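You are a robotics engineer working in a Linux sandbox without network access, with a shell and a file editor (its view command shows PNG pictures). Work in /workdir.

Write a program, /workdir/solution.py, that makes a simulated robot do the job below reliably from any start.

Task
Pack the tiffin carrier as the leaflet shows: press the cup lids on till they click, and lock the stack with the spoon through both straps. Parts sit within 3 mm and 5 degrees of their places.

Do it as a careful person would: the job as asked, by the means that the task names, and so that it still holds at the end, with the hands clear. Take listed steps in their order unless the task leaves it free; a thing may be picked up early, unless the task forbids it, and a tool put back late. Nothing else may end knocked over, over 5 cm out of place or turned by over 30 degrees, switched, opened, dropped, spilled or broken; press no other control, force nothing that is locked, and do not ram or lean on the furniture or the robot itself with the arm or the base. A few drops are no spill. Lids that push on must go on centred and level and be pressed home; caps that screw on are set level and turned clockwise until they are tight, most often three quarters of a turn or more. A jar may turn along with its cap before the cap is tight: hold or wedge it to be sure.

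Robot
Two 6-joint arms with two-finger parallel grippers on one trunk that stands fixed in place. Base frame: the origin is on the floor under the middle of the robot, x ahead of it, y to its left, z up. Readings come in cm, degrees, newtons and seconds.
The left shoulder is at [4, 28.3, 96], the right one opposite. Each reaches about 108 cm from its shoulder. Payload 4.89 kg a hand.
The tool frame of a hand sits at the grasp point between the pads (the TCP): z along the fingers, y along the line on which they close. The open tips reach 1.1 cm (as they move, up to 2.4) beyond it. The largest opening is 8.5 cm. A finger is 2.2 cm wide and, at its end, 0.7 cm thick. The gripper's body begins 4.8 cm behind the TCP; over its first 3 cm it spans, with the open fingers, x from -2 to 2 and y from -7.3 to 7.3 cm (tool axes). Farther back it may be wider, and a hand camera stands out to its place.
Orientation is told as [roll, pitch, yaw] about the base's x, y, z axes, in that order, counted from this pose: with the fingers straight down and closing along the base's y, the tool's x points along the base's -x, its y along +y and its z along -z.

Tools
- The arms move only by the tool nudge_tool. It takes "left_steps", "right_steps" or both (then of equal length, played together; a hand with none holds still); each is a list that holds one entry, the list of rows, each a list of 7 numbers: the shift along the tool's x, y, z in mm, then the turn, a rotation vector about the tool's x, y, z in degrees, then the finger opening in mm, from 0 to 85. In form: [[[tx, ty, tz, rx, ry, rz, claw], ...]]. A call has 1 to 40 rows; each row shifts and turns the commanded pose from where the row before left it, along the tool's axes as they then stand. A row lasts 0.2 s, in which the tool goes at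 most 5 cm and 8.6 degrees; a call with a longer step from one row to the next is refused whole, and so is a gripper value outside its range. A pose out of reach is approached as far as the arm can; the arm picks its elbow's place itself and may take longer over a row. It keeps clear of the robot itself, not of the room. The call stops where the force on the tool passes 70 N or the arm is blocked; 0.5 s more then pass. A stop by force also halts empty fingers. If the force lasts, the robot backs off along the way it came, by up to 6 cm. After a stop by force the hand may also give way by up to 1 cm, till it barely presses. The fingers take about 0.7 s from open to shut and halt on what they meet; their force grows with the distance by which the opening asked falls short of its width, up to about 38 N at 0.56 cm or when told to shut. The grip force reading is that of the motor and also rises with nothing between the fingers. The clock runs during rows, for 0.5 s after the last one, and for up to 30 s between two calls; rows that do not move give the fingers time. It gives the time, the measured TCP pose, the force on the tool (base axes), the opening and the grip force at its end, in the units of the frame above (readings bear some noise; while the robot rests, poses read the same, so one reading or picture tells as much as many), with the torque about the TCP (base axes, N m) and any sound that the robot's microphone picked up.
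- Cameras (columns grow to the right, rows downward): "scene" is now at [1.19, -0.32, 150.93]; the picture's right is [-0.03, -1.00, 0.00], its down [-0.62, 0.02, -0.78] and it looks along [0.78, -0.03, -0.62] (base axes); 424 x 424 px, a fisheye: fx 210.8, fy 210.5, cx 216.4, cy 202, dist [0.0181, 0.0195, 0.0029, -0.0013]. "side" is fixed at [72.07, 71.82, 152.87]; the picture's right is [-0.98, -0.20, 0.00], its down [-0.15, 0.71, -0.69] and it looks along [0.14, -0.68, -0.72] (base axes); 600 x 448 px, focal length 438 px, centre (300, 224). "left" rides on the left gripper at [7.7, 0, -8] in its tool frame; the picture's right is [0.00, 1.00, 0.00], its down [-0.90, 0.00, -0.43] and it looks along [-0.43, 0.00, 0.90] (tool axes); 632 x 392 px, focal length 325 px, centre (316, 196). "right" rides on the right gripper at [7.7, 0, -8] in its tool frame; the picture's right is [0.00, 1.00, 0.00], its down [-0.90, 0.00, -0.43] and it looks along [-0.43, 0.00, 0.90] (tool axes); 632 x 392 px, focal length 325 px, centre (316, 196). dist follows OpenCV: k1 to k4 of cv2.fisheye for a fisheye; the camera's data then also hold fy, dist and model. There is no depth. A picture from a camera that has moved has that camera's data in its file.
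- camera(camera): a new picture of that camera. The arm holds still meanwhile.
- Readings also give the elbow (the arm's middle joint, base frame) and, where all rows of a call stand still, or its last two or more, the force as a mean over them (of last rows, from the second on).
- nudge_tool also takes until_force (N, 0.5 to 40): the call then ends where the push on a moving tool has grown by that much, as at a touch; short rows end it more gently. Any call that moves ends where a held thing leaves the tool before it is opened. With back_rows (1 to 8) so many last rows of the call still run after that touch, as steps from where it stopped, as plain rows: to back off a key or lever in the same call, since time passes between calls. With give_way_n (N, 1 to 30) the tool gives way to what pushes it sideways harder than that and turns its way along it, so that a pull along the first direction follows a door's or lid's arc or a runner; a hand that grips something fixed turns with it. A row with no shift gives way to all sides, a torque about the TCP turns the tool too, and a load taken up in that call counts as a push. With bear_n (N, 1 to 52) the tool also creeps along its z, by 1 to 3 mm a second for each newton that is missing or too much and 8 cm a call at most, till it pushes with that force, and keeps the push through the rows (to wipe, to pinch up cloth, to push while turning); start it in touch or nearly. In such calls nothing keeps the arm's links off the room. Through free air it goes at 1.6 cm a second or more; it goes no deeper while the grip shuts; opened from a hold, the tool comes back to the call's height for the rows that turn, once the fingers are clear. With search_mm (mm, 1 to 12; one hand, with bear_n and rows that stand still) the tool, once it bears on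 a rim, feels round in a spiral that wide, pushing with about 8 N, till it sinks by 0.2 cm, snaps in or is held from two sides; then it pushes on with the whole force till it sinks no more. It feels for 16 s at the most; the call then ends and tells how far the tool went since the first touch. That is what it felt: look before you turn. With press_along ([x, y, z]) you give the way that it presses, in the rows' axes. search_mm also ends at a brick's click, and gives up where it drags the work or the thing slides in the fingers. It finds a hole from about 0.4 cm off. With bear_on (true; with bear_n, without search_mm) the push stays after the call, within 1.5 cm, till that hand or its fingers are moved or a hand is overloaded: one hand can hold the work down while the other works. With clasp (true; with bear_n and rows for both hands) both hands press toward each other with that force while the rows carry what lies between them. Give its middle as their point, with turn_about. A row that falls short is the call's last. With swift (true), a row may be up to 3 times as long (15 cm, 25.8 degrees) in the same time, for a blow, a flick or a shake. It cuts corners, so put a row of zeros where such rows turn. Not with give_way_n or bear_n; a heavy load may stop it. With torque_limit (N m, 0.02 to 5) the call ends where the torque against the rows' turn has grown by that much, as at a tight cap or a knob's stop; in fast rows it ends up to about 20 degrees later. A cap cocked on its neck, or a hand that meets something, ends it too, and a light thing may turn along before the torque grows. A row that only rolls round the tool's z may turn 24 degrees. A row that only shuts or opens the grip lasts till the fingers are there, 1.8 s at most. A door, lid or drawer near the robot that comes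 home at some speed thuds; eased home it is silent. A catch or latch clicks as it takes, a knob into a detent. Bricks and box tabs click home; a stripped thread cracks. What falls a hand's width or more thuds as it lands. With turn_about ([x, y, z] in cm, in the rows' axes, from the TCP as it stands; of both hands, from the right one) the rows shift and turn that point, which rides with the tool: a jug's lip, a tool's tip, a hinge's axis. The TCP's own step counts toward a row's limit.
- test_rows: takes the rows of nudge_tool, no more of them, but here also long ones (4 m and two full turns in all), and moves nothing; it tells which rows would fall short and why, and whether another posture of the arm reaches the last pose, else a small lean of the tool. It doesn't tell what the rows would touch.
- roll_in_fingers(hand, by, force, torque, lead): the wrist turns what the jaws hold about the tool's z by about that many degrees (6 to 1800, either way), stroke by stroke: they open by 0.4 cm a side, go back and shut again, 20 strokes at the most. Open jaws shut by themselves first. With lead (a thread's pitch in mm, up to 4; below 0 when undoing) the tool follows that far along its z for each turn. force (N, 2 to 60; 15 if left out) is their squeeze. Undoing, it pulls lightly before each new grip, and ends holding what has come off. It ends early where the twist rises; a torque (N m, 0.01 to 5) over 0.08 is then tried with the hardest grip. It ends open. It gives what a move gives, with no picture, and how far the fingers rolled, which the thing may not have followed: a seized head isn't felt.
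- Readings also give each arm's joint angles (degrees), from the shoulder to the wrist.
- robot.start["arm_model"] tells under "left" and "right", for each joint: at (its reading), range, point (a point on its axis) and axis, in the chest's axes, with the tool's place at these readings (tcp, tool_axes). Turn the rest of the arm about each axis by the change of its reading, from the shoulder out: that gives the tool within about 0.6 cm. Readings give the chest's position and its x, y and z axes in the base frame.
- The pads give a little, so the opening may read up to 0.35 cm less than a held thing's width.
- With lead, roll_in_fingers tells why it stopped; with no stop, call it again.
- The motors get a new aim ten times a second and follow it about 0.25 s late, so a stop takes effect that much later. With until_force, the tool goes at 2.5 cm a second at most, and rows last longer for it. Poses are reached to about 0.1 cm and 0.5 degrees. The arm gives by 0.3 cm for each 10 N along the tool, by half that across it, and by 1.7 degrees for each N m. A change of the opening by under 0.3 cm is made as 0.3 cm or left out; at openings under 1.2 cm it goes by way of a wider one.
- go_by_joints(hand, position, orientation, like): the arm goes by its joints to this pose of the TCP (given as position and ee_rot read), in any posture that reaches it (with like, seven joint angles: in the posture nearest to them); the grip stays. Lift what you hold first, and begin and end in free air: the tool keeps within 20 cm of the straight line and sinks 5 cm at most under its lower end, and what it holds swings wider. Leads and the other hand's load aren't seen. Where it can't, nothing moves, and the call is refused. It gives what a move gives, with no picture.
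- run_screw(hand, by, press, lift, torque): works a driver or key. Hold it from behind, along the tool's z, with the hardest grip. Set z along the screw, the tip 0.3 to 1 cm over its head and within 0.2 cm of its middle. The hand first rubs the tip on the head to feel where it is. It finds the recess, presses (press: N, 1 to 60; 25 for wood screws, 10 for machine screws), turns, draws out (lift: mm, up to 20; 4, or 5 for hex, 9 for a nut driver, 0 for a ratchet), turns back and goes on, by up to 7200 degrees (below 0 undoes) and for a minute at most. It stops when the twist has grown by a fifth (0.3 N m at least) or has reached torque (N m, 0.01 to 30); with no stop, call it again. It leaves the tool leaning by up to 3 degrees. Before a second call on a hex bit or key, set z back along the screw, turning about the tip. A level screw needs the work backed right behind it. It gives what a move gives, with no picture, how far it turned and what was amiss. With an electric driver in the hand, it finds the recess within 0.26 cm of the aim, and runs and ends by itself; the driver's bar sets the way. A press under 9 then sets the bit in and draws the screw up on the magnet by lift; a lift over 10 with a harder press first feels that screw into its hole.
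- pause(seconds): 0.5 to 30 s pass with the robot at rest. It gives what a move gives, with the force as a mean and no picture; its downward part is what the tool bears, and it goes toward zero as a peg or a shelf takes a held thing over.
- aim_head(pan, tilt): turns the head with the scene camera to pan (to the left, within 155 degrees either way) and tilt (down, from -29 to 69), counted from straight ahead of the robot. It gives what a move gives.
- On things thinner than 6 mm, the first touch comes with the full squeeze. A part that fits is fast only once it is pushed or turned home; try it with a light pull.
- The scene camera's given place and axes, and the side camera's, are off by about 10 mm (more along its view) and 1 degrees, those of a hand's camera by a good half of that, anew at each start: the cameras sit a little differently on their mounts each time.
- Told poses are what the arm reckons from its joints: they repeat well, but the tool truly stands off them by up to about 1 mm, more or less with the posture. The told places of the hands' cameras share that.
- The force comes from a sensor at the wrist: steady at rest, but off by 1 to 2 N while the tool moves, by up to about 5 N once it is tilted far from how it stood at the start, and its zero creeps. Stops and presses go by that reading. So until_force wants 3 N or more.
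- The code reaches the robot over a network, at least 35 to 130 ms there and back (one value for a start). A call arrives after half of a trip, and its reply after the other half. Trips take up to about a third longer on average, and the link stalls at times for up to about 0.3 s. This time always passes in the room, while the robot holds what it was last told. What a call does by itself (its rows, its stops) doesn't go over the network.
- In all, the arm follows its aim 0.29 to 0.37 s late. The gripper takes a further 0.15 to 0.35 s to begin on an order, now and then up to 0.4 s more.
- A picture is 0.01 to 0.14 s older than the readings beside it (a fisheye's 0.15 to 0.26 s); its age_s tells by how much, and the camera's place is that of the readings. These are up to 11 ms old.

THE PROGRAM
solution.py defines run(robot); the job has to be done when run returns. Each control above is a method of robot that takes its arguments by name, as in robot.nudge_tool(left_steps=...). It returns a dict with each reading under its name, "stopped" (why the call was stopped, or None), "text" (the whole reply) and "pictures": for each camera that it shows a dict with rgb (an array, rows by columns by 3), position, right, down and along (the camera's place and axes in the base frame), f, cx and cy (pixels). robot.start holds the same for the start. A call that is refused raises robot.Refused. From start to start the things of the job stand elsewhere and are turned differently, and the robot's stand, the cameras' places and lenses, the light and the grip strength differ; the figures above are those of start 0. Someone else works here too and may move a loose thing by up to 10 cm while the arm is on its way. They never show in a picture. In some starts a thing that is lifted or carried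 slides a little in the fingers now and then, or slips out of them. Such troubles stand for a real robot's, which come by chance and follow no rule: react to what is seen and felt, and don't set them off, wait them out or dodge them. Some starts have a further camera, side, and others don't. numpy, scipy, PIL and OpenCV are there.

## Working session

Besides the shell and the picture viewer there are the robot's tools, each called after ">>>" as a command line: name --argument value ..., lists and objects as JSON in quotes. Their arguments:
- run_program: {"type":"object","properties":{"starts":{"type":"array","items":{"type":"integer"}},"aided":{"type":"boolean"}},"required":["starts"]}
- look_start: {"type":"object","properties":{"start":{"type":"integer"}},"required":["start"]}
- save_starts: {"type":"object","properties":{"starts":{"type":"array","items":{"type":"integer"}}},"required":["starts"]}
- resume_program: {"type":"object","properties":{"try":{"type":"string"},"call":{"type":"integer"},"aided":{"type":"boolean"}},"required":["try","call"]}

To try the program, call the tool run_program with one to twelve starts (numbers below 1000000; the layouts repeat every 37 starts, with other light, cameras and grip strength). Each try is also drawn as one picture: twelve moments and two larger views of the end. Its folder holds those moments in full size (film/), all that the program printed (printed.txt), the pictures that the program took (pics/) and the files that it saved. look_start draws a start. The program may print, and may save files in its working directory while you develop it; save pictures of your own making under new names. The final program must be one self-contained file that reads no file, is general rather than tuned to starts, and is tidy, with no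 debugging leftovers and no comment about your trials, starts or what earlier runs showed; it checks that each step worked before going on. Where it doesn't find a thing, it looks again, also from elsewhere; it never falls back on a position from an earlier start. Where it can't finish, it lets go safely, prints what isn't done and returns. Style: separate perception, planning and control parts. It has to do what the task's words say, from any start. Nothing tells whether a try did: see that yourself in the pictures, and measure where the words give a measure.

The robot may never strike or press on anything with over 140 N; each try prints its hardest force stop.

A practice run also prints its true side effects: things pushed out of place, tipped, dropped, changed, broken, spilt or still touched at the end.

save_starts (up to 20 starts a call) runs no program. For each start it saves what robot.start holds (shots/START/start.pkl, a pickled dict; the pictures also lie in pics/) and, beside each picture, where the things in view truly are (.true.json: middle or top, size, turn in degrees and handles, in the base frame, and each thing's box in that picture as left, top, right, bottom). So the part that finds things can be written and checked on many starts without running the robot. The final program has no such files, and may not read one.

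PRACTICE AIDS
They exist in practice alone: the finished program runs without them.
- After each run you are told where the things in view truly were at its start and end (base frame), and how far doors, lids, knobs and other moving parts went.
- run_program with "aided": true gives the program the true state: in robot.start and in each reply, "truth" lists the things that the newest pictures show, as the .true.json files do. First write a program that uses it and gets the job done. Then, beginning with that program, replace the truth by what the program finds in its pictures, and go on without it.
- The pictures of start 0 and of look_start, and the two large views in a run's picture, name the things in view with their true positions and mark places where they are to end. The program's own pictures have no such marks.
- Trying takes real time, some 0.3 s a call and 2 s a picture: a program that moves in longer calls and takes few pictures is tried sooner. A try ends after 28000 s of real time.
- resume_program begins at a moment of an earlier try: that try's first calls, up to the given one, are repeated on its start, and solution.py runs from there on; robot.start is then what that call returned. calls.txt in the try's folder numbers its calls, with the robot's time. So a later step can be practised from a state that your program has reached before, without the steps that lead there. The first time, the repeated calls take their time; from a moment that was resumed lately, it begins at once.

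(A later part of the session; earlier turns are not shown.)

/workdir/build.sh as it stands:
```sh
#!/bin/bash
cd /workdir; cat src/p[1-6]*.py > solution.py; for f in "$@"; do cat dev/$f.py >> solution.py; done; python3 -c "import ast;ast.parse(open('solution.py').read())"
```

>>> run_program --starts '[148,149,150,151,152,153,154,155,156,157,158,159]' --aided true

```text
start 148: the program ran to its end; ended at 1507 s after 699 calls; force stops 0; side effects: none; picture: runs/073_start148/film.png
truly, at the start (base frame, cm): tiffin frame middle [86.4, -4.1, 83.2], turned 8.0 degrees; deep tiffin tin middle [80.3, 12.1, 78.6], turned -97.0 degrees; tiffin cover middle [81.1, 34.8, 76.6], turned -106.0 degrees; flatbread tin middle [98.2, 36.1, 77.4], turned -106.0 degrees; relish cup middle [76.0, -21.5, 77.1], turned 90.0 degrees; tiffin divider middle [94.4, -46.1, 77.4], turned 101.0 degrees; fried dumpling middle [90.9, -21.0, 77.4], turned 90.0 degrees; relish cup middle [76.0, -29.3, 77.1], turned 90.0 degrees; deep tiffin tin middle [97.1, 16.8, 78.6], turned 88.0 degrees; fried dumpling middle [87.6, -28.4, 77.4], turned -155.0 degrees; tiffin handle middle [97.5, -26.5, 79.1], turned -90.0 degrees; relish cup middle [76.0, -37.1, 77.1], turned 90.0 degrees; fried dumpling middle [90.9, -34.6, 77.4], turned 170.0 degrees; locking spoon middle [103.3, -29.9, 76.7], turned -90.0 degrees; relish cup lid middle [83.7, -21.5, 76.7], turned 90.0 degrees; relish cup lid middle [80.6, -46.3, 76.7], turned -54.0 degrees
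truly, at the end (base frame, cm): tiffin frame middle [80.6, -6.3, 83.2], turned 90.0 degrees; deep tiffin tin middle [80.5, -6.4, 77.4], turned 174.0 degrees; tiffin cover middle [80.6, -6.3, 89.5], turned -84.0 degrees; flatbread tin middle [80.6, -6.3, 87.2], turned -135.0 degrees; relish cup middle [83.7, -6.3, 76.4], turned 67.0 degrees; tiffin divider middle [79.9, -7.6, 82.2], turned 150.0 degrees; fried dumpling middle [82.1, -3.5, 82.2], turned 138.0 degrees; relish cup middle [79.0, -3.7, 76.4], turned 7.0 degrees; deep tiffin tin middle [80.5, -6.3, 82.9], turned 108.0 degrees; fried dumpling middle [82.1, -9.1, 82.2], turned 144.0 degrees; tiffin handle middle [80.5, -6.2, 93.3], turned -90.0 degrees; relish cup middle [78.9, -9.0, 76.4], turned 168.0 degrees; fried dumpling middle [77.1, -6.2, 82.2], turned -90.0 degrees; locking spoon middle [80.5, -8.6, 90.9], turned -90.0 degrees; relish cup lid middle [79.0, -3.7, 78.6], turned 47.0 degrees; relish cup lid middle [83.7, -6.3, 78.6], turned -39.0 degrees
The carrier is packed and locked.

start 149: the program ran to its end; ended at 1477 s after 675 calls; force stops 0; side effects: none; picture: runs/073_start149/film.png
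truly, at the start (base frame, cm): tiffin frame middle [65.8, -54.6, 83.2], turned 169.0 degrees; deep tiffin tin middle [66.8, -28.7, 78.6], turned 26.0 degrees; tiffin cover middle [83.6, -18.0, 76.6], turned 40.0 degrees; flatbread tin middle [97.4, -27.7, 77.4], turned -8.0 degrees; relish cup middle [31.3, -80.8, 77.1], turned -134.0 degrees; tiffin divider middle [36.8, -87.8, 77.4], turned -126.0 degrees; fried dumpling middle [50.6, -63.4, 77.4], turned 45.0 degrees; relish cup middle [34.1, -58.9, 77.1], turned 45.0 degrees; deep tiffin tin middle [81.8, -40.0, 78.6], turned 40.0 degrees; fried dumpling middle [45.8, -68.3, 77.4], turned 85.0 degrees; tiffin handle middle [51.4, -72.0, 79.1], turned -135.0 degrees; relish cup middle [25.7, -75.4, 77.1], turned -65.0 degrees; fried dumpling middle [28.9, -65.1, 77.4], turned -151.0 degrees; locking spoon middle [53.1, -78.5, 76.7], turned -135.0 degrees; relish cup lid middle [45.1, -58.7, 76.7], turned 45.0 degrees; relish cup lid middle [39.6, -64.3, 76.7], turned 45.0 degrees
truly, at the end (base frame, cm): tiffin frame middle [55.2, -43.9, 83.2], turned -134.0 degrees; deep tiffin tin middle [55.2, -43.9, 77.4], turned 59.0 degrees; tiffin cover middle [55.2, -44.0, 89.5], turned 33.0 degrees; flatbread tin middle [55.2, -43.9, 87.2], turned 54.0 degrees; relish cup middle [57.4, -46.0, 76.4], turned -111.0 degrees; tiffin divider middle [55.5, -42.5, 82.2], turned -13.0 degrees; fried dumpling middle [58.4, -42.9, 82.2], turned 131.0 degrees; relish cup middle [55.9, -40.9, 76.4], turned -1.0 degrees; deep tiffin tin middle [55.2, -43.8, 82.9], turned 63.0 degrees; fried dumpling middle [52.8, -41.5, 82.2], turned 92.0 degrees; tiffin handle middle [55.2, -44.0, 93.3], turned 46.0 degrees; relish cup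 middle [52.2, -44.6, 76.4], turned 33.0 degrees; fried dumpling middle [54.5, -47.1, 82.2], turned -3.0 degrees; locking spoon middle [53.5, -45.6, 90.9], turned -133.0 degrees; relish cup lid middle [57.4, -46.0, 78.6], turned 35.0 degrees; relish cup lid middle [55.9, -40.9, 78.6], turned 0.0 degrees
The carrier is packed and locked.

start 150: the program ran to its end; ended at 1590 s after 677 calls; force stops 0; side effects: none; picture: runs/073_start150/film.png
truly, at the start (base frame, cm): tiffin frame middle [83.4, 4.6, 83.2], turned -35.0 degrees; deep tiffin tin middle [74.0, 25.7, 78.6], turned 56.0 degrees; tiffin cover middle [76.0, 44.1, 76.6], turned 105.0 degrees; flatbread tin middle [97.0, 45.5, 77.4], turned -163.0 degrees; relish cup middle [69.8, -32.1, 77.1], turned -130.0 degrees; tiffin divider middle [87.5, -46.4, 76.5], turned -138.0 degrees; fried dumpling middle [77.0, -41.2, 77.4], turned -85.0 degrees; relish cup middle [71.0, -24.3, 77.1], turned 90.0 degrees; deep tiffin tin middle [92.0, 27.5, 78.6], turned 101.0 degrees; fried dumpling middle [85.9, -22.8, 77.4], turned 130.0 degrees; tiffin handle middle [92.5, -21.5, 79.1], turned -90.0 degrees; relish cup middle [69.8, -41.9, 77.1], turned -97.0 degrees; fried dumpling middle [84.8, -15.8, 77.4], turned 3.0 degrees; locking spoon middle [98.3, -25.0, 76.7], turned -90.0 degrees; relish cup lid middle [78.7, -16.5, 76.7], turned 90.0 degrees; relish cup lid middle [78.7, -24.3, 76.7], turned 90.0 degrees
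truly, at the end (base frame, cm): tiffin frame middle [74.9, 1.8, 83.2], turned -90.0 degrees; deep tiffin tin middle [74.9, 1.8, 77.4], turned -15.0 degrees; tiffin cover middle [74.8, 1.8, 89.5], turned 74.0 degrees; flatbread tin middle [74.9, 1.8, 87.2], turned 76.0 degrees; relish cup middle [78.0, 1.8, 76.4], turned -142.0 degrees; tiffin divider middle [76.3, 1.7, 82.2], turned -90.0 degrees; fried dumpling middle [76.5, -1.2, 82.2], turned -135.0 degrees; relish cup middle [73.3, 4.4, 76.4], turned 28.0 degrees; deep tiffin tin middle [74.8, 1.8, 82.9], turned 90.0 degrees; fried dumpling middle [71.6, 1.8, 82.2], turned 131.0 degrees; tiffin handle middle [74.9, 1.8, 93.3], turned -90.0 degrees; relish cup middle [73.4, -1.0, 76.4], turned -14.0 degrees; fried dumpling middle [76.5, 4.7, 82.2], turned 74.0 degrees; locking spoon middle [74.9, -0.6, 90.9], turned -91.0 degrees; relish cup lid middle [73.3, 4.4, 78.6], turned 8.0 degrees; relish cup lid middle [78.0, 1.8, 78.6], turned 88.0 degrees
The carrier is packed and locked.

start 151: the program ran to its end; ended at 1678 s after 746 calls; force stops 0; side effects: none; picture: runs/073_start151/film.png
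truly, at the start (base frame, cm): tiffin frame middle [77.9, -7.8, 83.2], turned -35.0 degrees; deep tiffin tin middle [65.4, 11.5, 78.6], turned -168.0 degrees; tiffin cover middle [66.2, 28.5, 76.6], turned 175.0 degrees; flatbread tin middle [83.8, 40.9, 77.3], turned 44.0 degrees; relish cup middle [65.3, -38.7, 77.1], turned 18.0 degrees; tiffin divider middle [80.5, -47.3, 77.4], turned -7.0 degrees; fried dumpling middle [80.8, -21.6, 77.4], turned 90.0 degrees; relish cup middle [65.9, -29.9, 77.1], turned 90.0 degrees; deep tiffin tin middle [82.9, 15.8, 78.6], turned -130.0 degrees; fried dumpling middle [80.8, -28.4, 77.4], turned 130.0 degrees; tiffin handle middle [87.4, -27.1, 79.1], turned -90.0 degrees; relish cup middle [64.8, -47.7, 77.1], turned -10.0 degrees; fried dumpling middle [93.0, -47.5, 77.4], turned -60.0 degrees; locking spoon middle [93.2, -30.5, 76.7], turned -90.0 degrees; relish cup lid middle [73.6, -22.1, 76.7], turned 90.0 degrees; relish cup lid middle [73.6, -29.9, 76.7], turned 90.0 degrees
truly, at the end (base frame, cm): tiffin frame middle [70.8, -5.4, 83.2], turned -87.0 degrees; deep tiffin tin middle [70.8, -5.4, 77.4], turned 135.0 degrees; tiffin cover middle [70.8, -5.4, 89.5], turned -141.0 degrees; flatbread tin middle [70.8, -5.5, 87.2], turned -3.0 degrees; relish cup middle [73.9, -5.3, 76.4], turned 31.0 degrees; tiffin divider middle [70.1, -4.3, 82.2], turned 34.0 degrees; fried dumpling middle [72.3, -2.6, 82.2], turned 142.0 degrees; relish cup middle [69.0, -2.8, 76.4], turned 40.0 degrees; deep tiffin tin middle [70.8, -5.5, 82.9], turned -177.0 degrees; fried dumpling middle [72.5, -8.3, 82.2], turned 43.0 degrees; tiffin handle middle [70.8, -5.5, 93.3], turned -88.0 degrees; relish cup middle [69.4, -8.2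, 76.4], turned 70.0 degrees; fried dumpling middle [67.5, -5.6, 82.2], turned 48.0 degrees; locking spoon middle [70.8, -7.7, 90.9], turned -87.0 degrees; relish cup lid middle [69.0, -2.8, 78.6], turned 9.0 degrees; relish cup lid middle [73.9, -5.3, 78.6], turned 93.0 degrees
Setback: the cup isn't where it was.
The carrier is packed and locked.

start 152: the program ran to its end; ended at 1616 s after 755 calls; force stops 0; side effects: none; picture: runs/073_start152/film.png
truly, at the start (base frame, cm): tiffin frame middle [88.1, -3.3, 83.2], turned -159.0 degrees; deep tiffin tin middle [64.6, 11.1, 78.6], turned 64.0 degrees; tiffin cover middle [67.0, 39.9, 76.4], turned -11.0 degrees; flatbread tin middle [89.7, 35.5, 77.4], turned -143.0 degrees; relish cup middle [66.0, -21.5, 77.1], turned 90.0 degrees; tiffin divider middle [73.1, -47.9, 77.4], turned -140.0 degrees; fried dumpling middle [88.8, -47.6, 77.4], turned -110.0 degrees; relish cup middle [66.0, -29.3, 77.1], turned 90.0 degrees; deep tiffin tin middle [86.8, 15.4, 78.6], turned 88.0 degrees; fried dumpling middle [80.9, -27.8, 77.4], turned 130.0 degrees; tiffin handle middle [87.5, -26.5, 79.1], turned -90.0 degrees; relish cup middle [66.0, -37.1, 77.1], turned 90.0 degrees; fried dumpling middle [87.2, -40.6, 77.4], turned 117.0 degrees; locking spoon middle [93.3, -29.9, 76.7], turned -90.0 degrees; relish cup lid middle [80.9, -17.1, 76.0], turned -9.0 degrees; relish cup lid middle [73.7, -29.3, 76.7], turned 90.0 degrees
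truly, at the end (base frame, cm): tiffin frame middle [70.3, -6.0, 83.2], turned -90.0 degrees; deep tiffin tin middle [70.4, -6.0, 77.4], turned 3.0 degrees; tiffin cover middle [70.5, -5.9, 89.5], turned -65.0 degrees; flatbread tin middle [70.4, -6.0, 87.2], turned -177.0 degrees; relish cup middle [73.4, -6.0, 76.4], turned 66.0 degrees; tiffin divider middle [71.7, -6.0, 82.2], turned -91.0 degrees; fried dumpling middle [67.1, -6.0, 82.2], turned -60.0 degrees; relish cup middle [68.8, -3.3, 76.4], turned 10.0 degrees; deep tiffin tin middle [70.4, -6.0, 82.9], turned 63.0 degrees; fried dumpling middle [72.0, -8.8, 82.2], turned 71.0 degrees; tiffin handle middle [70.4, -6.0, 93.3], turned -90.0 degrees; relish cup middle [68.8, -8.8, 76.4], turned 160.0 degrees; fried dumpling middle [72.0, -3.2, 82.2], turned -173.0 degrees; locking spoon middle [70.5, -8.3, 90.9], turned -90.0 degrees; relish cup lid middle [68.8, -8.8, 78.6], turned 148.0 degrees; relish cup lid middle [73.4, -6.0, 78.6], turned 125.0 degrees
Setback: the divider has slid in the fingers.
The carrier is packed and locked.

start 153: the program ran to its end; ended at 1745 s after 809 calls; force stops 0; side effects: none; picture: runs/073_start153/film.png
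truly, at the start (base frame, cm): tiffin frame middle [86.7, -4.2, 83.2], turned -108.0 degrees; deep tiffin tin middle [66.0, 19.6, 78.6], turned -114.0 degrees; tiffin cover middle [69.2, 40.1, 76.6], turned 123.0 degrees; flatbread tin middle [89.0, 41.9, 77.4], turned -161.0 degrees; relish cup middle [65.0, -22.2, 77.1], turned -62.0 degrees; tiffin divider middle [88.2, -47.3, 77.4], turned -174.0 degrees; fried dumpling middle [74.2, -21.0, 77.4], turned -81.0 degrees; relish cup middle [65.9, -29.0, 77.1], turned 90.0 degrees; deep tiffin tin middle [83.0, 17.5, 78.6], turned -179.0 degrees; fried dumpling middle [80.3, -21.8, 77.4], turned -69.0 degrees; tiffin handle middle [87.4, -26.0, 79.1], turned -90.0 degrees; relish cup middle [69.0, -36.7, 77.1], turned -80.0 degrees; fried dumpling middle [75.8, -39.7, 77.4], turned 66.0 degrees; locking spoon middle [93.2, -29.5, 76.7], turned -90.0 degrees; relish cup lid middle [64.9, -43.2, 76.7], turned -89.0 degrees; relish cup lid middle [73.0, -29.8, 76.7], turned 180.0 degrees
truly, at the end (base frame, cm): tiffin frame middle [69.8, -1.8, 83.2], turned -88.0 degrees; deep tiffin tin middle [69.8, -1.8, 77.4], turned 177.0 degrees; tiffin cover middle [69.8, -1.8, 89.5], turned 75.0 degrees; flatbread tin middle [69.9, -1.9, 87.2], turned 160.0 degrees; relish cup middle [72.9, -1.7, 76.4], turned -24.0 degrees; tiffin divider middle [71.2, -1.8, 82.2], turned -87.0 degrees; fried dumpling middle [71.6, -4.5, 82.2], turned -149.0 degrees; relish cup middle [68.2, 0.9, 76.4], turned 32.0 degrees; deep tiffin tin middle [69.9, -1.8, 82.9], turned 133.0 degrees; fried dumpling middle [66.6, -2.0, 82.2], turned -76.0 degrees; tiffin handle middle [69.9, -1.8, 93.3], turned -88.0 degrees; relish cup middle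 [68.4, -4.6, 76.4], turned -13.0 degrees; fried dumpling middle [71.4, 1.1, 82.2], turned 137.0 degrees; locking spoon middle [69.9, -4.0, 90.9], turned -87.0 degrees; relish cup lid middle [72.9, -1.7, 78.6], turned -111.0 degrees; relish cup lid middle [68.2, 0.9, 78.6], turned 112.0 degrees
Setback: the lid slipped out of the fingers.
The carrier is packed and locked.

start 154: the program ran to its end; ended at 1634 s after 709 calls; force stops 0; side effects: none; picture: runs/073_start154/film.png
truly, at the start (base frame, cm): tiffin frame middle [75.9, -6.5, 83.2], turned -54.0 degrees; deep tiffin tin middle [69.4, 13.9, 78.6], turned 151.0 degrees; tiffin cover middle [65.5, 41.8, 76.6], turned -159.0 degrees; flatbread tin middle [83.3, 42.0, 77.4], turned -164.0 degrees; relish cup middle [64.9, -21.5, 77.1], turned 91.0 degrees; tiffin divider middle [83.9, -41.1, 77.4], turned 1.0 degrees; fried dumpling middle [79.8, -20.8, 77.4], turned 91.0 degrees; relish cup middle [65.0, -29.3, 77.1], turned 91.0 degrees; deep tiffin tin middle [85.6, 11.8, 78.3], turned -179.0 degrees; fried dumpling middle [79.9, -27.6, 77.4], turned 131.0 degrees; tiffin handle middle [86.5, -26.2, 79.1], turned -89.0 degrees; relish cup middle [70.8, -38.1, 77.1], turned 33.0 degrees; fried dumpling middle [80.0, -34.4, 77.4], turned 171.0 degrees; locking spoon middle [92.3, -29.6, 76.7], turned -89.0 degrees; relish cup lid middle [72.6, -21.4, 76.7], turned 91.0 degrees; relish cup lid middle [72.7, -29.2, 76.7], turned 91.0 degrees
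truly, at the end (base frame, cm): tiffin frame middle [69.0, -4.6, 83.2], turned -87.0 degrees; deep tiffin tin middle [69.0, -4.6, 77.4], turned 95.0 degrees; tiffin cover middle [69.0, -4.6, 89.5], turned 156.0 degrees; flatbread tin middle [69.0, -4.6, 87.2], turned 149.0 degrees; relish cup middle [72.1, -4.5, 76.4], turned 67.0 degrees; tiffin divider middle [68.2, -3.5, 82.2], turned 33.0 degrees; fried dumpling middle [65.6, -4.8, 82.2], turned 82.0 degrees; relish cup middle [67.3, -2.0, 76.4], turned 31.0 degrees; deep tiffin tin middle [69.0, -4.6, 82.9], turned 84.0 degrees; fried dumpling middle [70.5, -1.7, 82.2], turned 163.0 degrees; tiffin handle middle [69.0, -4.7, 93.3], turned -87.0 degrees; relish cup middle [67.6, -7.4, 76.4], turned 88.0 degrees; fried dumpling middle [70.8, -7.4, 82.2], turned 82.0 degrees; locking spoon middle [69.2, -7.0, 90.9], turned -87.0 degrees; relish cup lid middle [67.6, -7.4, 78.6], turned 150.0 degrees; relish cup lid middle [67.3, -2.0, 78.6], turned 22.0 degrees
Setback: the cup isn't where it was.
The carrier is packed and locked.

start 155: the program ran to its end; ended at 1774 s after 787 calls; force stops 0; side effects: none; picture: runs/073_start155/film.png
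truly, at the start (base frame, cm): tiffin frame middle [79.2, -4.4, 83.2], turned -62.0 degrees; deep tiffin tin middle [68.9, 16.8, 78.6], turned -158.0 degrees; tiffin cover middle [67.4, 41.5, 76.6], turned 173.0 degrees; flatbread tin middle [87.3, 38.1, 77.4], turned 34.0 degrees; relish cup middle [66.0, -21.5, 77.1], turned 90.0 degrees; tiffin divider middle [84.7, -41.3, 77.4], turned 0.0 degrees; fried dumpling middle [82.0, -25.2, 77.4], turned 14.0 degrees; relish cup middle [64.9, -44.1, 77.1], turned 87.0 degrees; deep tiffin tin middle [85.6, 20.4, 78.6], turned 93.0 degrees; fried dumpling middle [66.7, -30.0, 77.4], turned 33.0 degrees; tiffin handle middle [87.5, -26.5, 79.1], turned -90.0 degrees; relish cup middle [72.0, -40.5, 77.1], turned -61.0 degrees; fried dumpling middle [80.9, -34.6, 77.4], turned 170.0 degrees; locking spoon middle [93.3, -29.9, 76.7], turned -90.0 degrees; relish cup lid middle [75.9, -17.6, 76.3], turned -129.0 degrees; relish cup lid middle [73.7, -29.3, 76.7], turned 90.0 degrees
truly, at the end (base frame, cm): tiffin frame middle [69.5, -3.2, 83.2], turned -86.0 degrees; deep tiffin tin middle [69.5, -3.2, 77.4], turned 142.0 degrees; tiffin cover middle [69.4, -3.3, 89.5], turned 133.0 degrees; flatbread tin middle [69.4, -3.3, 87.2], turned -6.0 degrees; relish cup middle [72.4, -3.0, 76.4], turned 84.0 degrees; tiffin divider middle [68.7, -2.1, 82.2], turned 33.0 degrees; fried dumpling middle [66.2, -3.3, 82.2], turned 18.0 degrees; relish cup middle [67.6, -0.6, 76.4], turned 44.0 degrees; deep tiffin tin middle [69.4, -3.2, 82.9], turned 44.0 degrees; fried dumpling middle [71.2, -6.0, 82.2], turned -23.0 degrees; tiffin handle middle [69.5, -3.1, 93.3], turned -86.0 degrees; relish cup middle [68.1, -5.9,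 76.4], turned 15.0 degrees; fried dumpling middle [70.9, -0.3, 82.2], turned -127.0 degrees; locking spoon middle [69.7, -5.5, 90.9], turned -86.0 degrees; relish cup lid middle [68.1, -5.9, 78.6], turned 96.0 degrees; relish cup lid middle [72.4, -3.0, 78.6], turned 95.0 degrees
The carrier is packed and locked.

start 156: the program ran to its end; ended at 1955 s after 829 calls; force stops 0; side effects: none; picture: runs/073_start156/film.png
truly, at the start (base frame, cm): tiffin frame middle [72.3, -2.3, 83.2], turned 4.0 degrees; deep tiffin tin middle [71.5, 19.0, 78.6], turned 89.0 degrees; tiffin cover middle [65.0, 38.0, 76.6], turned -55.0 degrees; flatbread tin middle [87.4, 34.3, 77.4], turned 89.0 degrees; relish cup middle [66.0, -21.5, 77.1], turned 90.0 degrees; tiffin divider middle [85.6, -49.5, 77.4], turned -173.0 degrees; fried dumpling middle [80.9, -21.0, 77.4], turned 90.0 degrees; relish cup middle [66.0, -29.3, 77.1], turned 90.0 degrees; deep tiffin tin middle [87.1, 18.7, 78.6], turned 89.0 degrees; fried dumpling middle [80.7, -34.8, 77.4], turned 167.0 degrees; tiffin handle middle [87.5, -26.5, 79.1], turned -90.0 degrees; relish cup middle [74.6, -49.9, 76.5], turned 170.0 degrees; fried dumpling middle [65.5, -38.9, 77.4], turned 53.0 degrees; locking spoon middle [93.3, -30.0, 76.7], turned -90.0 degrees; relish cup lid middle [74.2, -19.3, 76.7], turned -43.0 degrees; relish cup lid middle [73.7, -29.3, 76.7], turned 90.0 degrees
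truly, at the end (base frame, cm): tiffin frame middle [70.4, -3.3, 83.2], turned -90.0 degrees; deep tiffin tin middle [70.4, -3.2, 77.4], turned 22.0 degrees; tiffin cover middle [70.5, -3.3, 89.5], turned -55.0 degrees; flatbread tin middle [70.4, -3.2, 87.2], turned 49.0 degrees; relish cup middle [73.5, -3.4, 76.4], turned 65.0 degrees; tiffin divider middle [71.8, -3.3, 82.2], turned -90.0 degrees; fried dumpling middle [67.2, -3.3, 82.2], turned 77.0 degrees; relish cup middle [68.8, -0.6, 76.4], turned 29.0 degrees; deep tiffin tin middle [70.5, -3.3, 82.9], turned 58.0 degrees; fried dumpling middle [72.2, -0.4, 82.2], turned -134.0 degrees; tiffin handle middle [70.5, -3.3, 93.3], turned -90.0 degrees; relish cup middle [68.9, -5.9, 76.4], turned -62.0 degrees; fried dumpling middle [72.2, -6.2, 82.2], turned 3.0 degrees; locking spoon middle [70.5, -5.6, 90.9], turned -91.0 degrees; relish cup lid middle [68.9, -5.9, 78.6], turned -64.0 degrees; relish cup lid middle [68.8, -0.6, 78.6], turned 19.0 degrees
Setback: the deep tin isn't where it was.
Setback: the handle slipped out of the fingers.
Setback: the handle had fallen over.
The carrier is packed and locked.

start 157: the program ran to its end; ended at 1583 s after 697 calls; force stops 0; side effects: none; picture: runs/073_start157/film.png
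truly, at the start (base frame, cm): tiffin frame middle [82.3, -2.4, 83.2], turned -75.0 degrees; deep tiffin tin middle [77.4, 23.8, 78.6], turned 7.0 degrees; tiffin cover middle [74.5, 41.3, 76.6], turned -175.0 degrees; flatbread tin middle [94.9, 39.6, 77.4], turned -154.0 degrees; relish cup middle [69.9, -18.3, 77.1], turned 91.0 degrees; tiffin divider middle [70.9, -43.8, 77.4], turned 104.0 degrees; fried dumpling middle [84.8, -17.7, 77.4], turned 91.0 degrees; relish cup middle [81.9, -44.7, 77.1], turned 160.0 degrees; deep tiffin tin middle [92.3, 18.7, 78.6], turned 90.0 degrees; fried dumpling middle [84.8, -24.5, 77.4], turned 131.0 degrees; tiffin handle middle [91.4, -23.1, 79.1], turned -89.0 degrees; relish cup middle [71.0, -28.4, 77.1], turned 15.0 degrees; fried dumpling middle [84.9, -31.3, 77.4], turned 171.0 degrees; locking spoon middle [97.3, -26.5, 76.7], turned -89.0 degrees; relish cup lid middle [77.0, -20.8, 76.7], turned 7.0 degrees; relish cup lid middle [90.6, -44.1, 76.7], turned 66.0 degrees
truly, at the end (base frame, cm): tiffin frame middle [75.2, -1.6, 83.2], turned -90.0 degrees; deep tiffin tin middle [75.3, -1.6, 77.4], turned -62.0 degrees; tiffin cover middle [75.3, -1.6, 89.5], turned 26.0 degrees; flatbread tin middle [75.3, -1.7, 87.2], turned -173.0 degrees; relish cup middle [78.3, -1.6, 76.4], turned 81.0 degrees; tiffin divider middle [74.6, -2.8, 82.2], turned 151.0 degrees; fried dumpling middle [76.9, -4.4, 82.2], turned -11.0 degrees; relish cup middle [73.7, 1.1, 76.4], turned 120.0 degrees; deep tiffin tin middle [75.3, -1.6, 82.9], turned 92.0 degrees; fried dumpling middle [76.9, 1.3, 82.2], turned -139.0 degrees; tiffin handle middle [75.3, -1.7, 93.3], turned -90.0 degrees; relish cup middle [73.7, -4.3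, 76.4], turned 86.0 degrees; fried dumpling middle [71.9, -1.6, 82.2], turned 169.0 degrees; locking spoon middle [75.3, -4.0, 90.9], turned -90.0 degrees; relish cup lid middle [78.3, -1.6, 78.6], turned -2.0 degrees; relish cup lid middle [73.7, -4.3, 78.6], turned -124.0 degrees
Setback: the frame isn't where it was.
The carrier is packed and locked.

start 158: the program ran to its end; ended at 1579 s after 683 calls; force stops 0; side effects: none; picture: runs/073_start158/film.png
truly, at the start (base frame, cm): tiffin frame middle [84.9, -2.6, 83.2], turned 122.0 degrees; deep tiffin tin middle [66.3, 14.8, 78.6], turned -172.0 degrees; tiffin cover middle [67.8, 33.1, 76.6], turned 49.0 degrees; flatbread tin middle [86.6, 41.2, 77.4], turned -43.0 degrees; relish cup middle [67.0, -20.5, 77.1], turned -164.0 degrees; tiffin divider middle [88.2, -50.8, 76.6], turned 123.0 degrees; fried dumpling middle [80.9, -21.0, 77.4], turned 90.0 degrees; relish cup middle [64.5, -32.7, 77.1], turned -177.0 degrees; deep tiffin tin middle [86.4, 19.3, 78.6], turned 91.0 degrees; fried dumpling middle [80.9, -27.8, 77.4], turned 130.0 degrees; tiffin handle middle [87.5, -26.5, 79.1], turned -90.0 degrees; relish cup middle [64.8, -42.7, 77.1], turned -146.0 degrees; fried dumpling middle [74.0, -36.3, 77.4], turned -59.0 degrees; locking spoon middle [93.3, -29.9, 76.7], turned -90.0 degrees; relish cup lid middle [74.4, -17.2, 76.0], turned -77.0 degrees; relish cup lid middle [73.7, -29.3, 76.7], turned 90.0 degrees
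truly, at the end (base frame, cm): tiffin frame middle [70.1, -3.3, 83.2], turned 90.0 degrees; deep tiffin tin middle [70.1, -3.3, 77.4], turned 128.0 degrees; tiffin cover middle [70.1, -3.3, 89.5], turned 8.0 degrees; flatbread tin middle [70.1, -3.3, 87.2], turned -84.0 degrees; relish cup middle [73.2, -3.3, 76.4], turned -171.0 degrees; tiffin divider middle [69.4, -4.4, 82.2], turned 151.0 degrees; fried dumpling middle [66.8, -3.5, 82.2], turned 80.0 degrees; relish cup middle [68.5, -0.6, 76.4], turned 128.0 degrees; deep tiffin tin middle [70.0, -3.3, 82.9], turned 50.0 degrees; fried dumpling middle [71.6, -0.5, 82.2], turned 162.0 degrees; tiffin handle middle [70.1, -3.3, 93.3], turned -90.0 degrees; relish cup middle [68.5, -6.0, 76.4], turned -74.0 degrees; fried dumpling middle [71.8, -6.1, 82.2], turned -107.0 degrees; locking spoon middle [70.1, -5.6, 90.9], turned -90.0 degrees; relish cup lid middle [68.5, -6.0, 78.6], turned 14.0 degrees; relish cup lid middle [73.2, -3.3, 78.6], turned 55.0 degrees
The carrier is packed and locked.

start 159: the program ran to its end; ended at 1684 s after 736 calls; force stops 0; side effects: none; picture: runs/073_start159/film.png
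truly, at the start (base frame, cm): tiffin frame middle [77.2, -4.2, 83.2], turned 178.0 degrees; deep tiffin tin middle [68.1, 16.8, 78.6], turned -148.0 degrees; tiffin cover middle [68.4, 41.1, 76.6], turned 17.0 degrees; flatbread tin middle [93.8, 42.5, 77.2], turned 160.0 degrees; relish cup middle [66.0, -21.5, 77.1], turned 90.0 degrees; tiffin divider middle [78.5, -48.1, 77.6], turned 44.0 degrees; fried dumpling middle [80.9, -21.0, 77.4], turned 90.0 degrees; relish cup middle [66.1, -45.9, 77.1], turned 132.0 degrees; deep tiffin tin middle [85.1, 12.2, 78.6], turned 166.0 degrees; fried dumpling middle [80.9, -27.8, 77.4], turned 130.0 degrees; tiffin handle middle [87.5, -26.5, 79.1], turned -90.0 degrees; relish cup middle [64.6, -37.8, 77.1], turned 94.0 degrees; fried dumpling middle [89.6, -46.0, 77.4], turned 53.0 degrees; locking spoon middle [93.3, -29.9, 76.7], turned -90.0 degrees; relish cup lid middle [73.7, -21.5, 76.7], turned 90.0 degrees; relish cup lid middle [71.3, -28.9, 76.7], turned 127.0 degrees
truly, at the end (base frame, cm): tiffin frame middle [70.6, -3.5, 83.2], turned 91.0 degrees; deep tiffin tin middle [70.7, -3.5, 77.4], turned 153.0 degrees; tiffin cover middle [70.8, -3.5, 89.5], turned -33.0 degrees; flatbread tin middle [70.8, -3.5, 87.2], turned 70.0 degrees; relish cup middle [73.8, -3.5, 76.4], turned 86.0 degrees; tiffin divider middle [70.1, -4.7, 82.2], turned 151.0 degrees; fried dumpling middle [72.4, -6.4, 82.2], turned -10.0 degrees; relish cup middle [69.1, -0.8, 76.4], turned 87.0 degrees; deep tiffin tin middle [70.8, -3.6, 82.9], turned 147.0 degrees; fried dumpling middle [72.4, -0.7, 82.2], turned -168.0 degrees; tiffin handle middle [70.7, -3.6, 93.3], turned -89.0 degrees; relish cup middle [69.1, -6.3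, 76.4], turned 164.0 degrees; fried dumpling middle [67.5, -3.6, 82.2], turned 123.0 degrees; locking spoon middle [70.8, -5.8, 90.9], turned -89.0 degrees; relish cup lid middle [69.1, -6.3, 78.6], turned 149.0 degrees; relish cup lid middle [73.8, -3.5, 78.6], turned 96.0 degrees
Setback: the lid slipped out of the fingers.
The carrier is packed and locked.
```

```bash
cd /workdir; cp -r src src_073; OMP_NUM_THREADS=1 python3 dev/t_final.py 073; cat dev/t_final.py
```

```text
073_start148 540 dumpling 3 meas [-0.07 -0.08 -0.  ] true [-0.1 -0.2 -0.1] 0 s 0.57
first deep tin 12 [0.1  0.14 0.2 ]; cup 36 [0.08 0.11 0.14]; second deep tin 12 [0.1  0.14 0.14]; divider 12 [0.06 0.13 0.19]; dumpling 36 [0.11 0.2  0.22]; flatbread tin 12 [0.1  0.14 0.14]; cover 12 [0.1  0.1  0.14]; handle 12 [0.1  0.14 0.14]; spoon 12 [0.13 0.16 0.2 ]; import re,glob,sys,numpy as np,collections
np.set_printoptions(precision=2,suppress=True,linewidth=200)
V=lambda s:np.array(list(map(float,s.split()))); D=collections.defaultdict(list)
for f in sorted(glob.glob('/workdir/runs/*/out.txt')):
    run=f.split('/')[3]
    if run[:3] not in sys.argv[1:] or 'is packed and' not in open(f).read(): continue
    L={}
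    for l in open(f):
        m=re.search(r'\[(\d+)\].*SEAT (.*) s([\d.]+) off \[(.*?)\] tilt ([\d.]+) yaw (\S+) misfit ([\d.]+) true \[(.*?)\] (\S+)',l)
        if m: L[m[2]]=m
    for n,m in L.items():
        t=V(m[8]); D['cup' if 'relish' in n else 'dumpling' if 'dump' in n else n].append(np.linalg.norm(t[:2]))
        if np.linalg.norm(t)>.24: print(run,m[1],n,'meas',V(m[4]),'true',t,m[9],'s',m[3])
for k,a in D.items(): print(k,len(a),np.percentile(a,[50,90,100]),end='; ')
```

```bash
cd /workdir; cat dev/dropd.py dev/resume.sh; grep -n "stock" runs/073_start152/out.txt | sed -n 8,16p | cut -c1-120; grep -n "PICK" runs/073_start152/out.txt | cut -c1-100
```

```text
_DR=[0]
def _dropd(j,r,m,arm,*a):
    if arm.held and arm.held.shape is DUMPLING:
        _DR[0]+=1
        if _DR[0] in (1,3):
            for c in (45.,36.6): j.robot.nudge_tool(**{arm.side+'_steps':[[[0,0,0,0,0,0,c]]*3]})
_wrap(Job,'enter',after=_dropd)
_MAXSTOCK=7
#!/bin/bash
# resume.sh "RUN:CALL RUN:CALL ..." [extra dev files]: build with the states that the runs had at those calls
cd /workdir; r=$1; shift 1; ./build.sh trace "$@"
python3 - $r >> solution.py <<'P'
import sys,pickle
D={}
for a in sys.argv[1:]:
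    run,c,*c0=a.split(':'); c=int(c); c0=int(c0[0]) if c0 else c; log,S=pickle.load(open(f'/workdir/runs/{run}/log2.pkl','rb'))
    t=[r['time_s'] for _,_,r in log[:c+1] if 'time_s' in r][-1]
    D[float(t)]=[s[1] for s in S if s[0]==c0][-1]
print('_RESUMES='+repr(D))
P
68:[238]   stock
82:[273]   stock
96:[307]   stock
97:[307]   stock
117:[362]   stock
118:[362]   stock
130:[416]   stock
143:[497]   stock
154:[533]   stock
5:[39] PICK frame [88.18 -3.18 73.97] right slant 15 merit 1.42 t=102 sim=75
11:[67] PICK deep tin [64.62 11.11 75.6 ] left slant 0 merit 1.67 t=143 sim=138
22:[100] PICK cup [ 66.01 -21.37  75.6 ] right slant 0 merit 0.58 t=195 sim=214
32:[136] PICK cup [ 66.02 -29.17  75.6 ] right slant 14 merit 0.73 t=265 sim=300
43:[170] PICK cup [ 66.03 -36.98  75.6 ] right slant 14 merit 0.74 t=332 sim=383
55:[203] PICK lid [ 73.74 -29.17  75.6 ] right slant 8 merit 0.81 t=392 sim=468
69:[238] PICK lid [ 79.06 -36.97  75.6 ] right slant 8 merit 0.76 t=449 sim=551
83:[273] PICK lid [ 80.89 -17.68  75.04] right slant 8 merit 0.78 t=501 sim=634
98:[307] PICK deep tin [86.81 15.46 75.6 ] left slant 0 merit 1.68 t=554 sim=722
119:[362] PICK divider [ 72.27 -46.77  75.6 ] right slant 0 merit 1.68 t=622 sim=818
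131:[416] PICK divider [ 72.27 -46.81  75.6 ] right slant 0 merit 1.68 t=682 sim=920
144:[497] PICK dumpling [ 80.94 -27.69  75.6 ] right slant 12 merit 0.37 t=773 sim=1064
155:[533] PICK dumpling [ 87.24 -40.49  75.6 ] right slant 12 merit 0.41 t=819 sim=1136
167:[568] PICK dumpling [ 88.84 -47.48  75.6 ] right slant 3 merit 0.31 t=866 sim=1208
182:[603] PICK flatbread tin [89.67 35.55 75.6 ] left slant 0 merit 1.68 t=912 sim=1280
193:[635] PICK cover [67.07 39.59 75.58] left slant 0 merit 1.23 t=961 sim=1347
204:[665] PICK handle [ 87.56 -26.36  76.4 ] right slant 0 merit 1.65 t=998 sim=1409
215:[698] PICK spoon [ 93.34 -29.76  76.8 ] right slant 22 merit 0.78 t=1033 sim=1468
229:[731] PICK threaded spoon [70.49 -9.74 90.93] right slant 26 merit 1.38 t=1096 sim=1568
```

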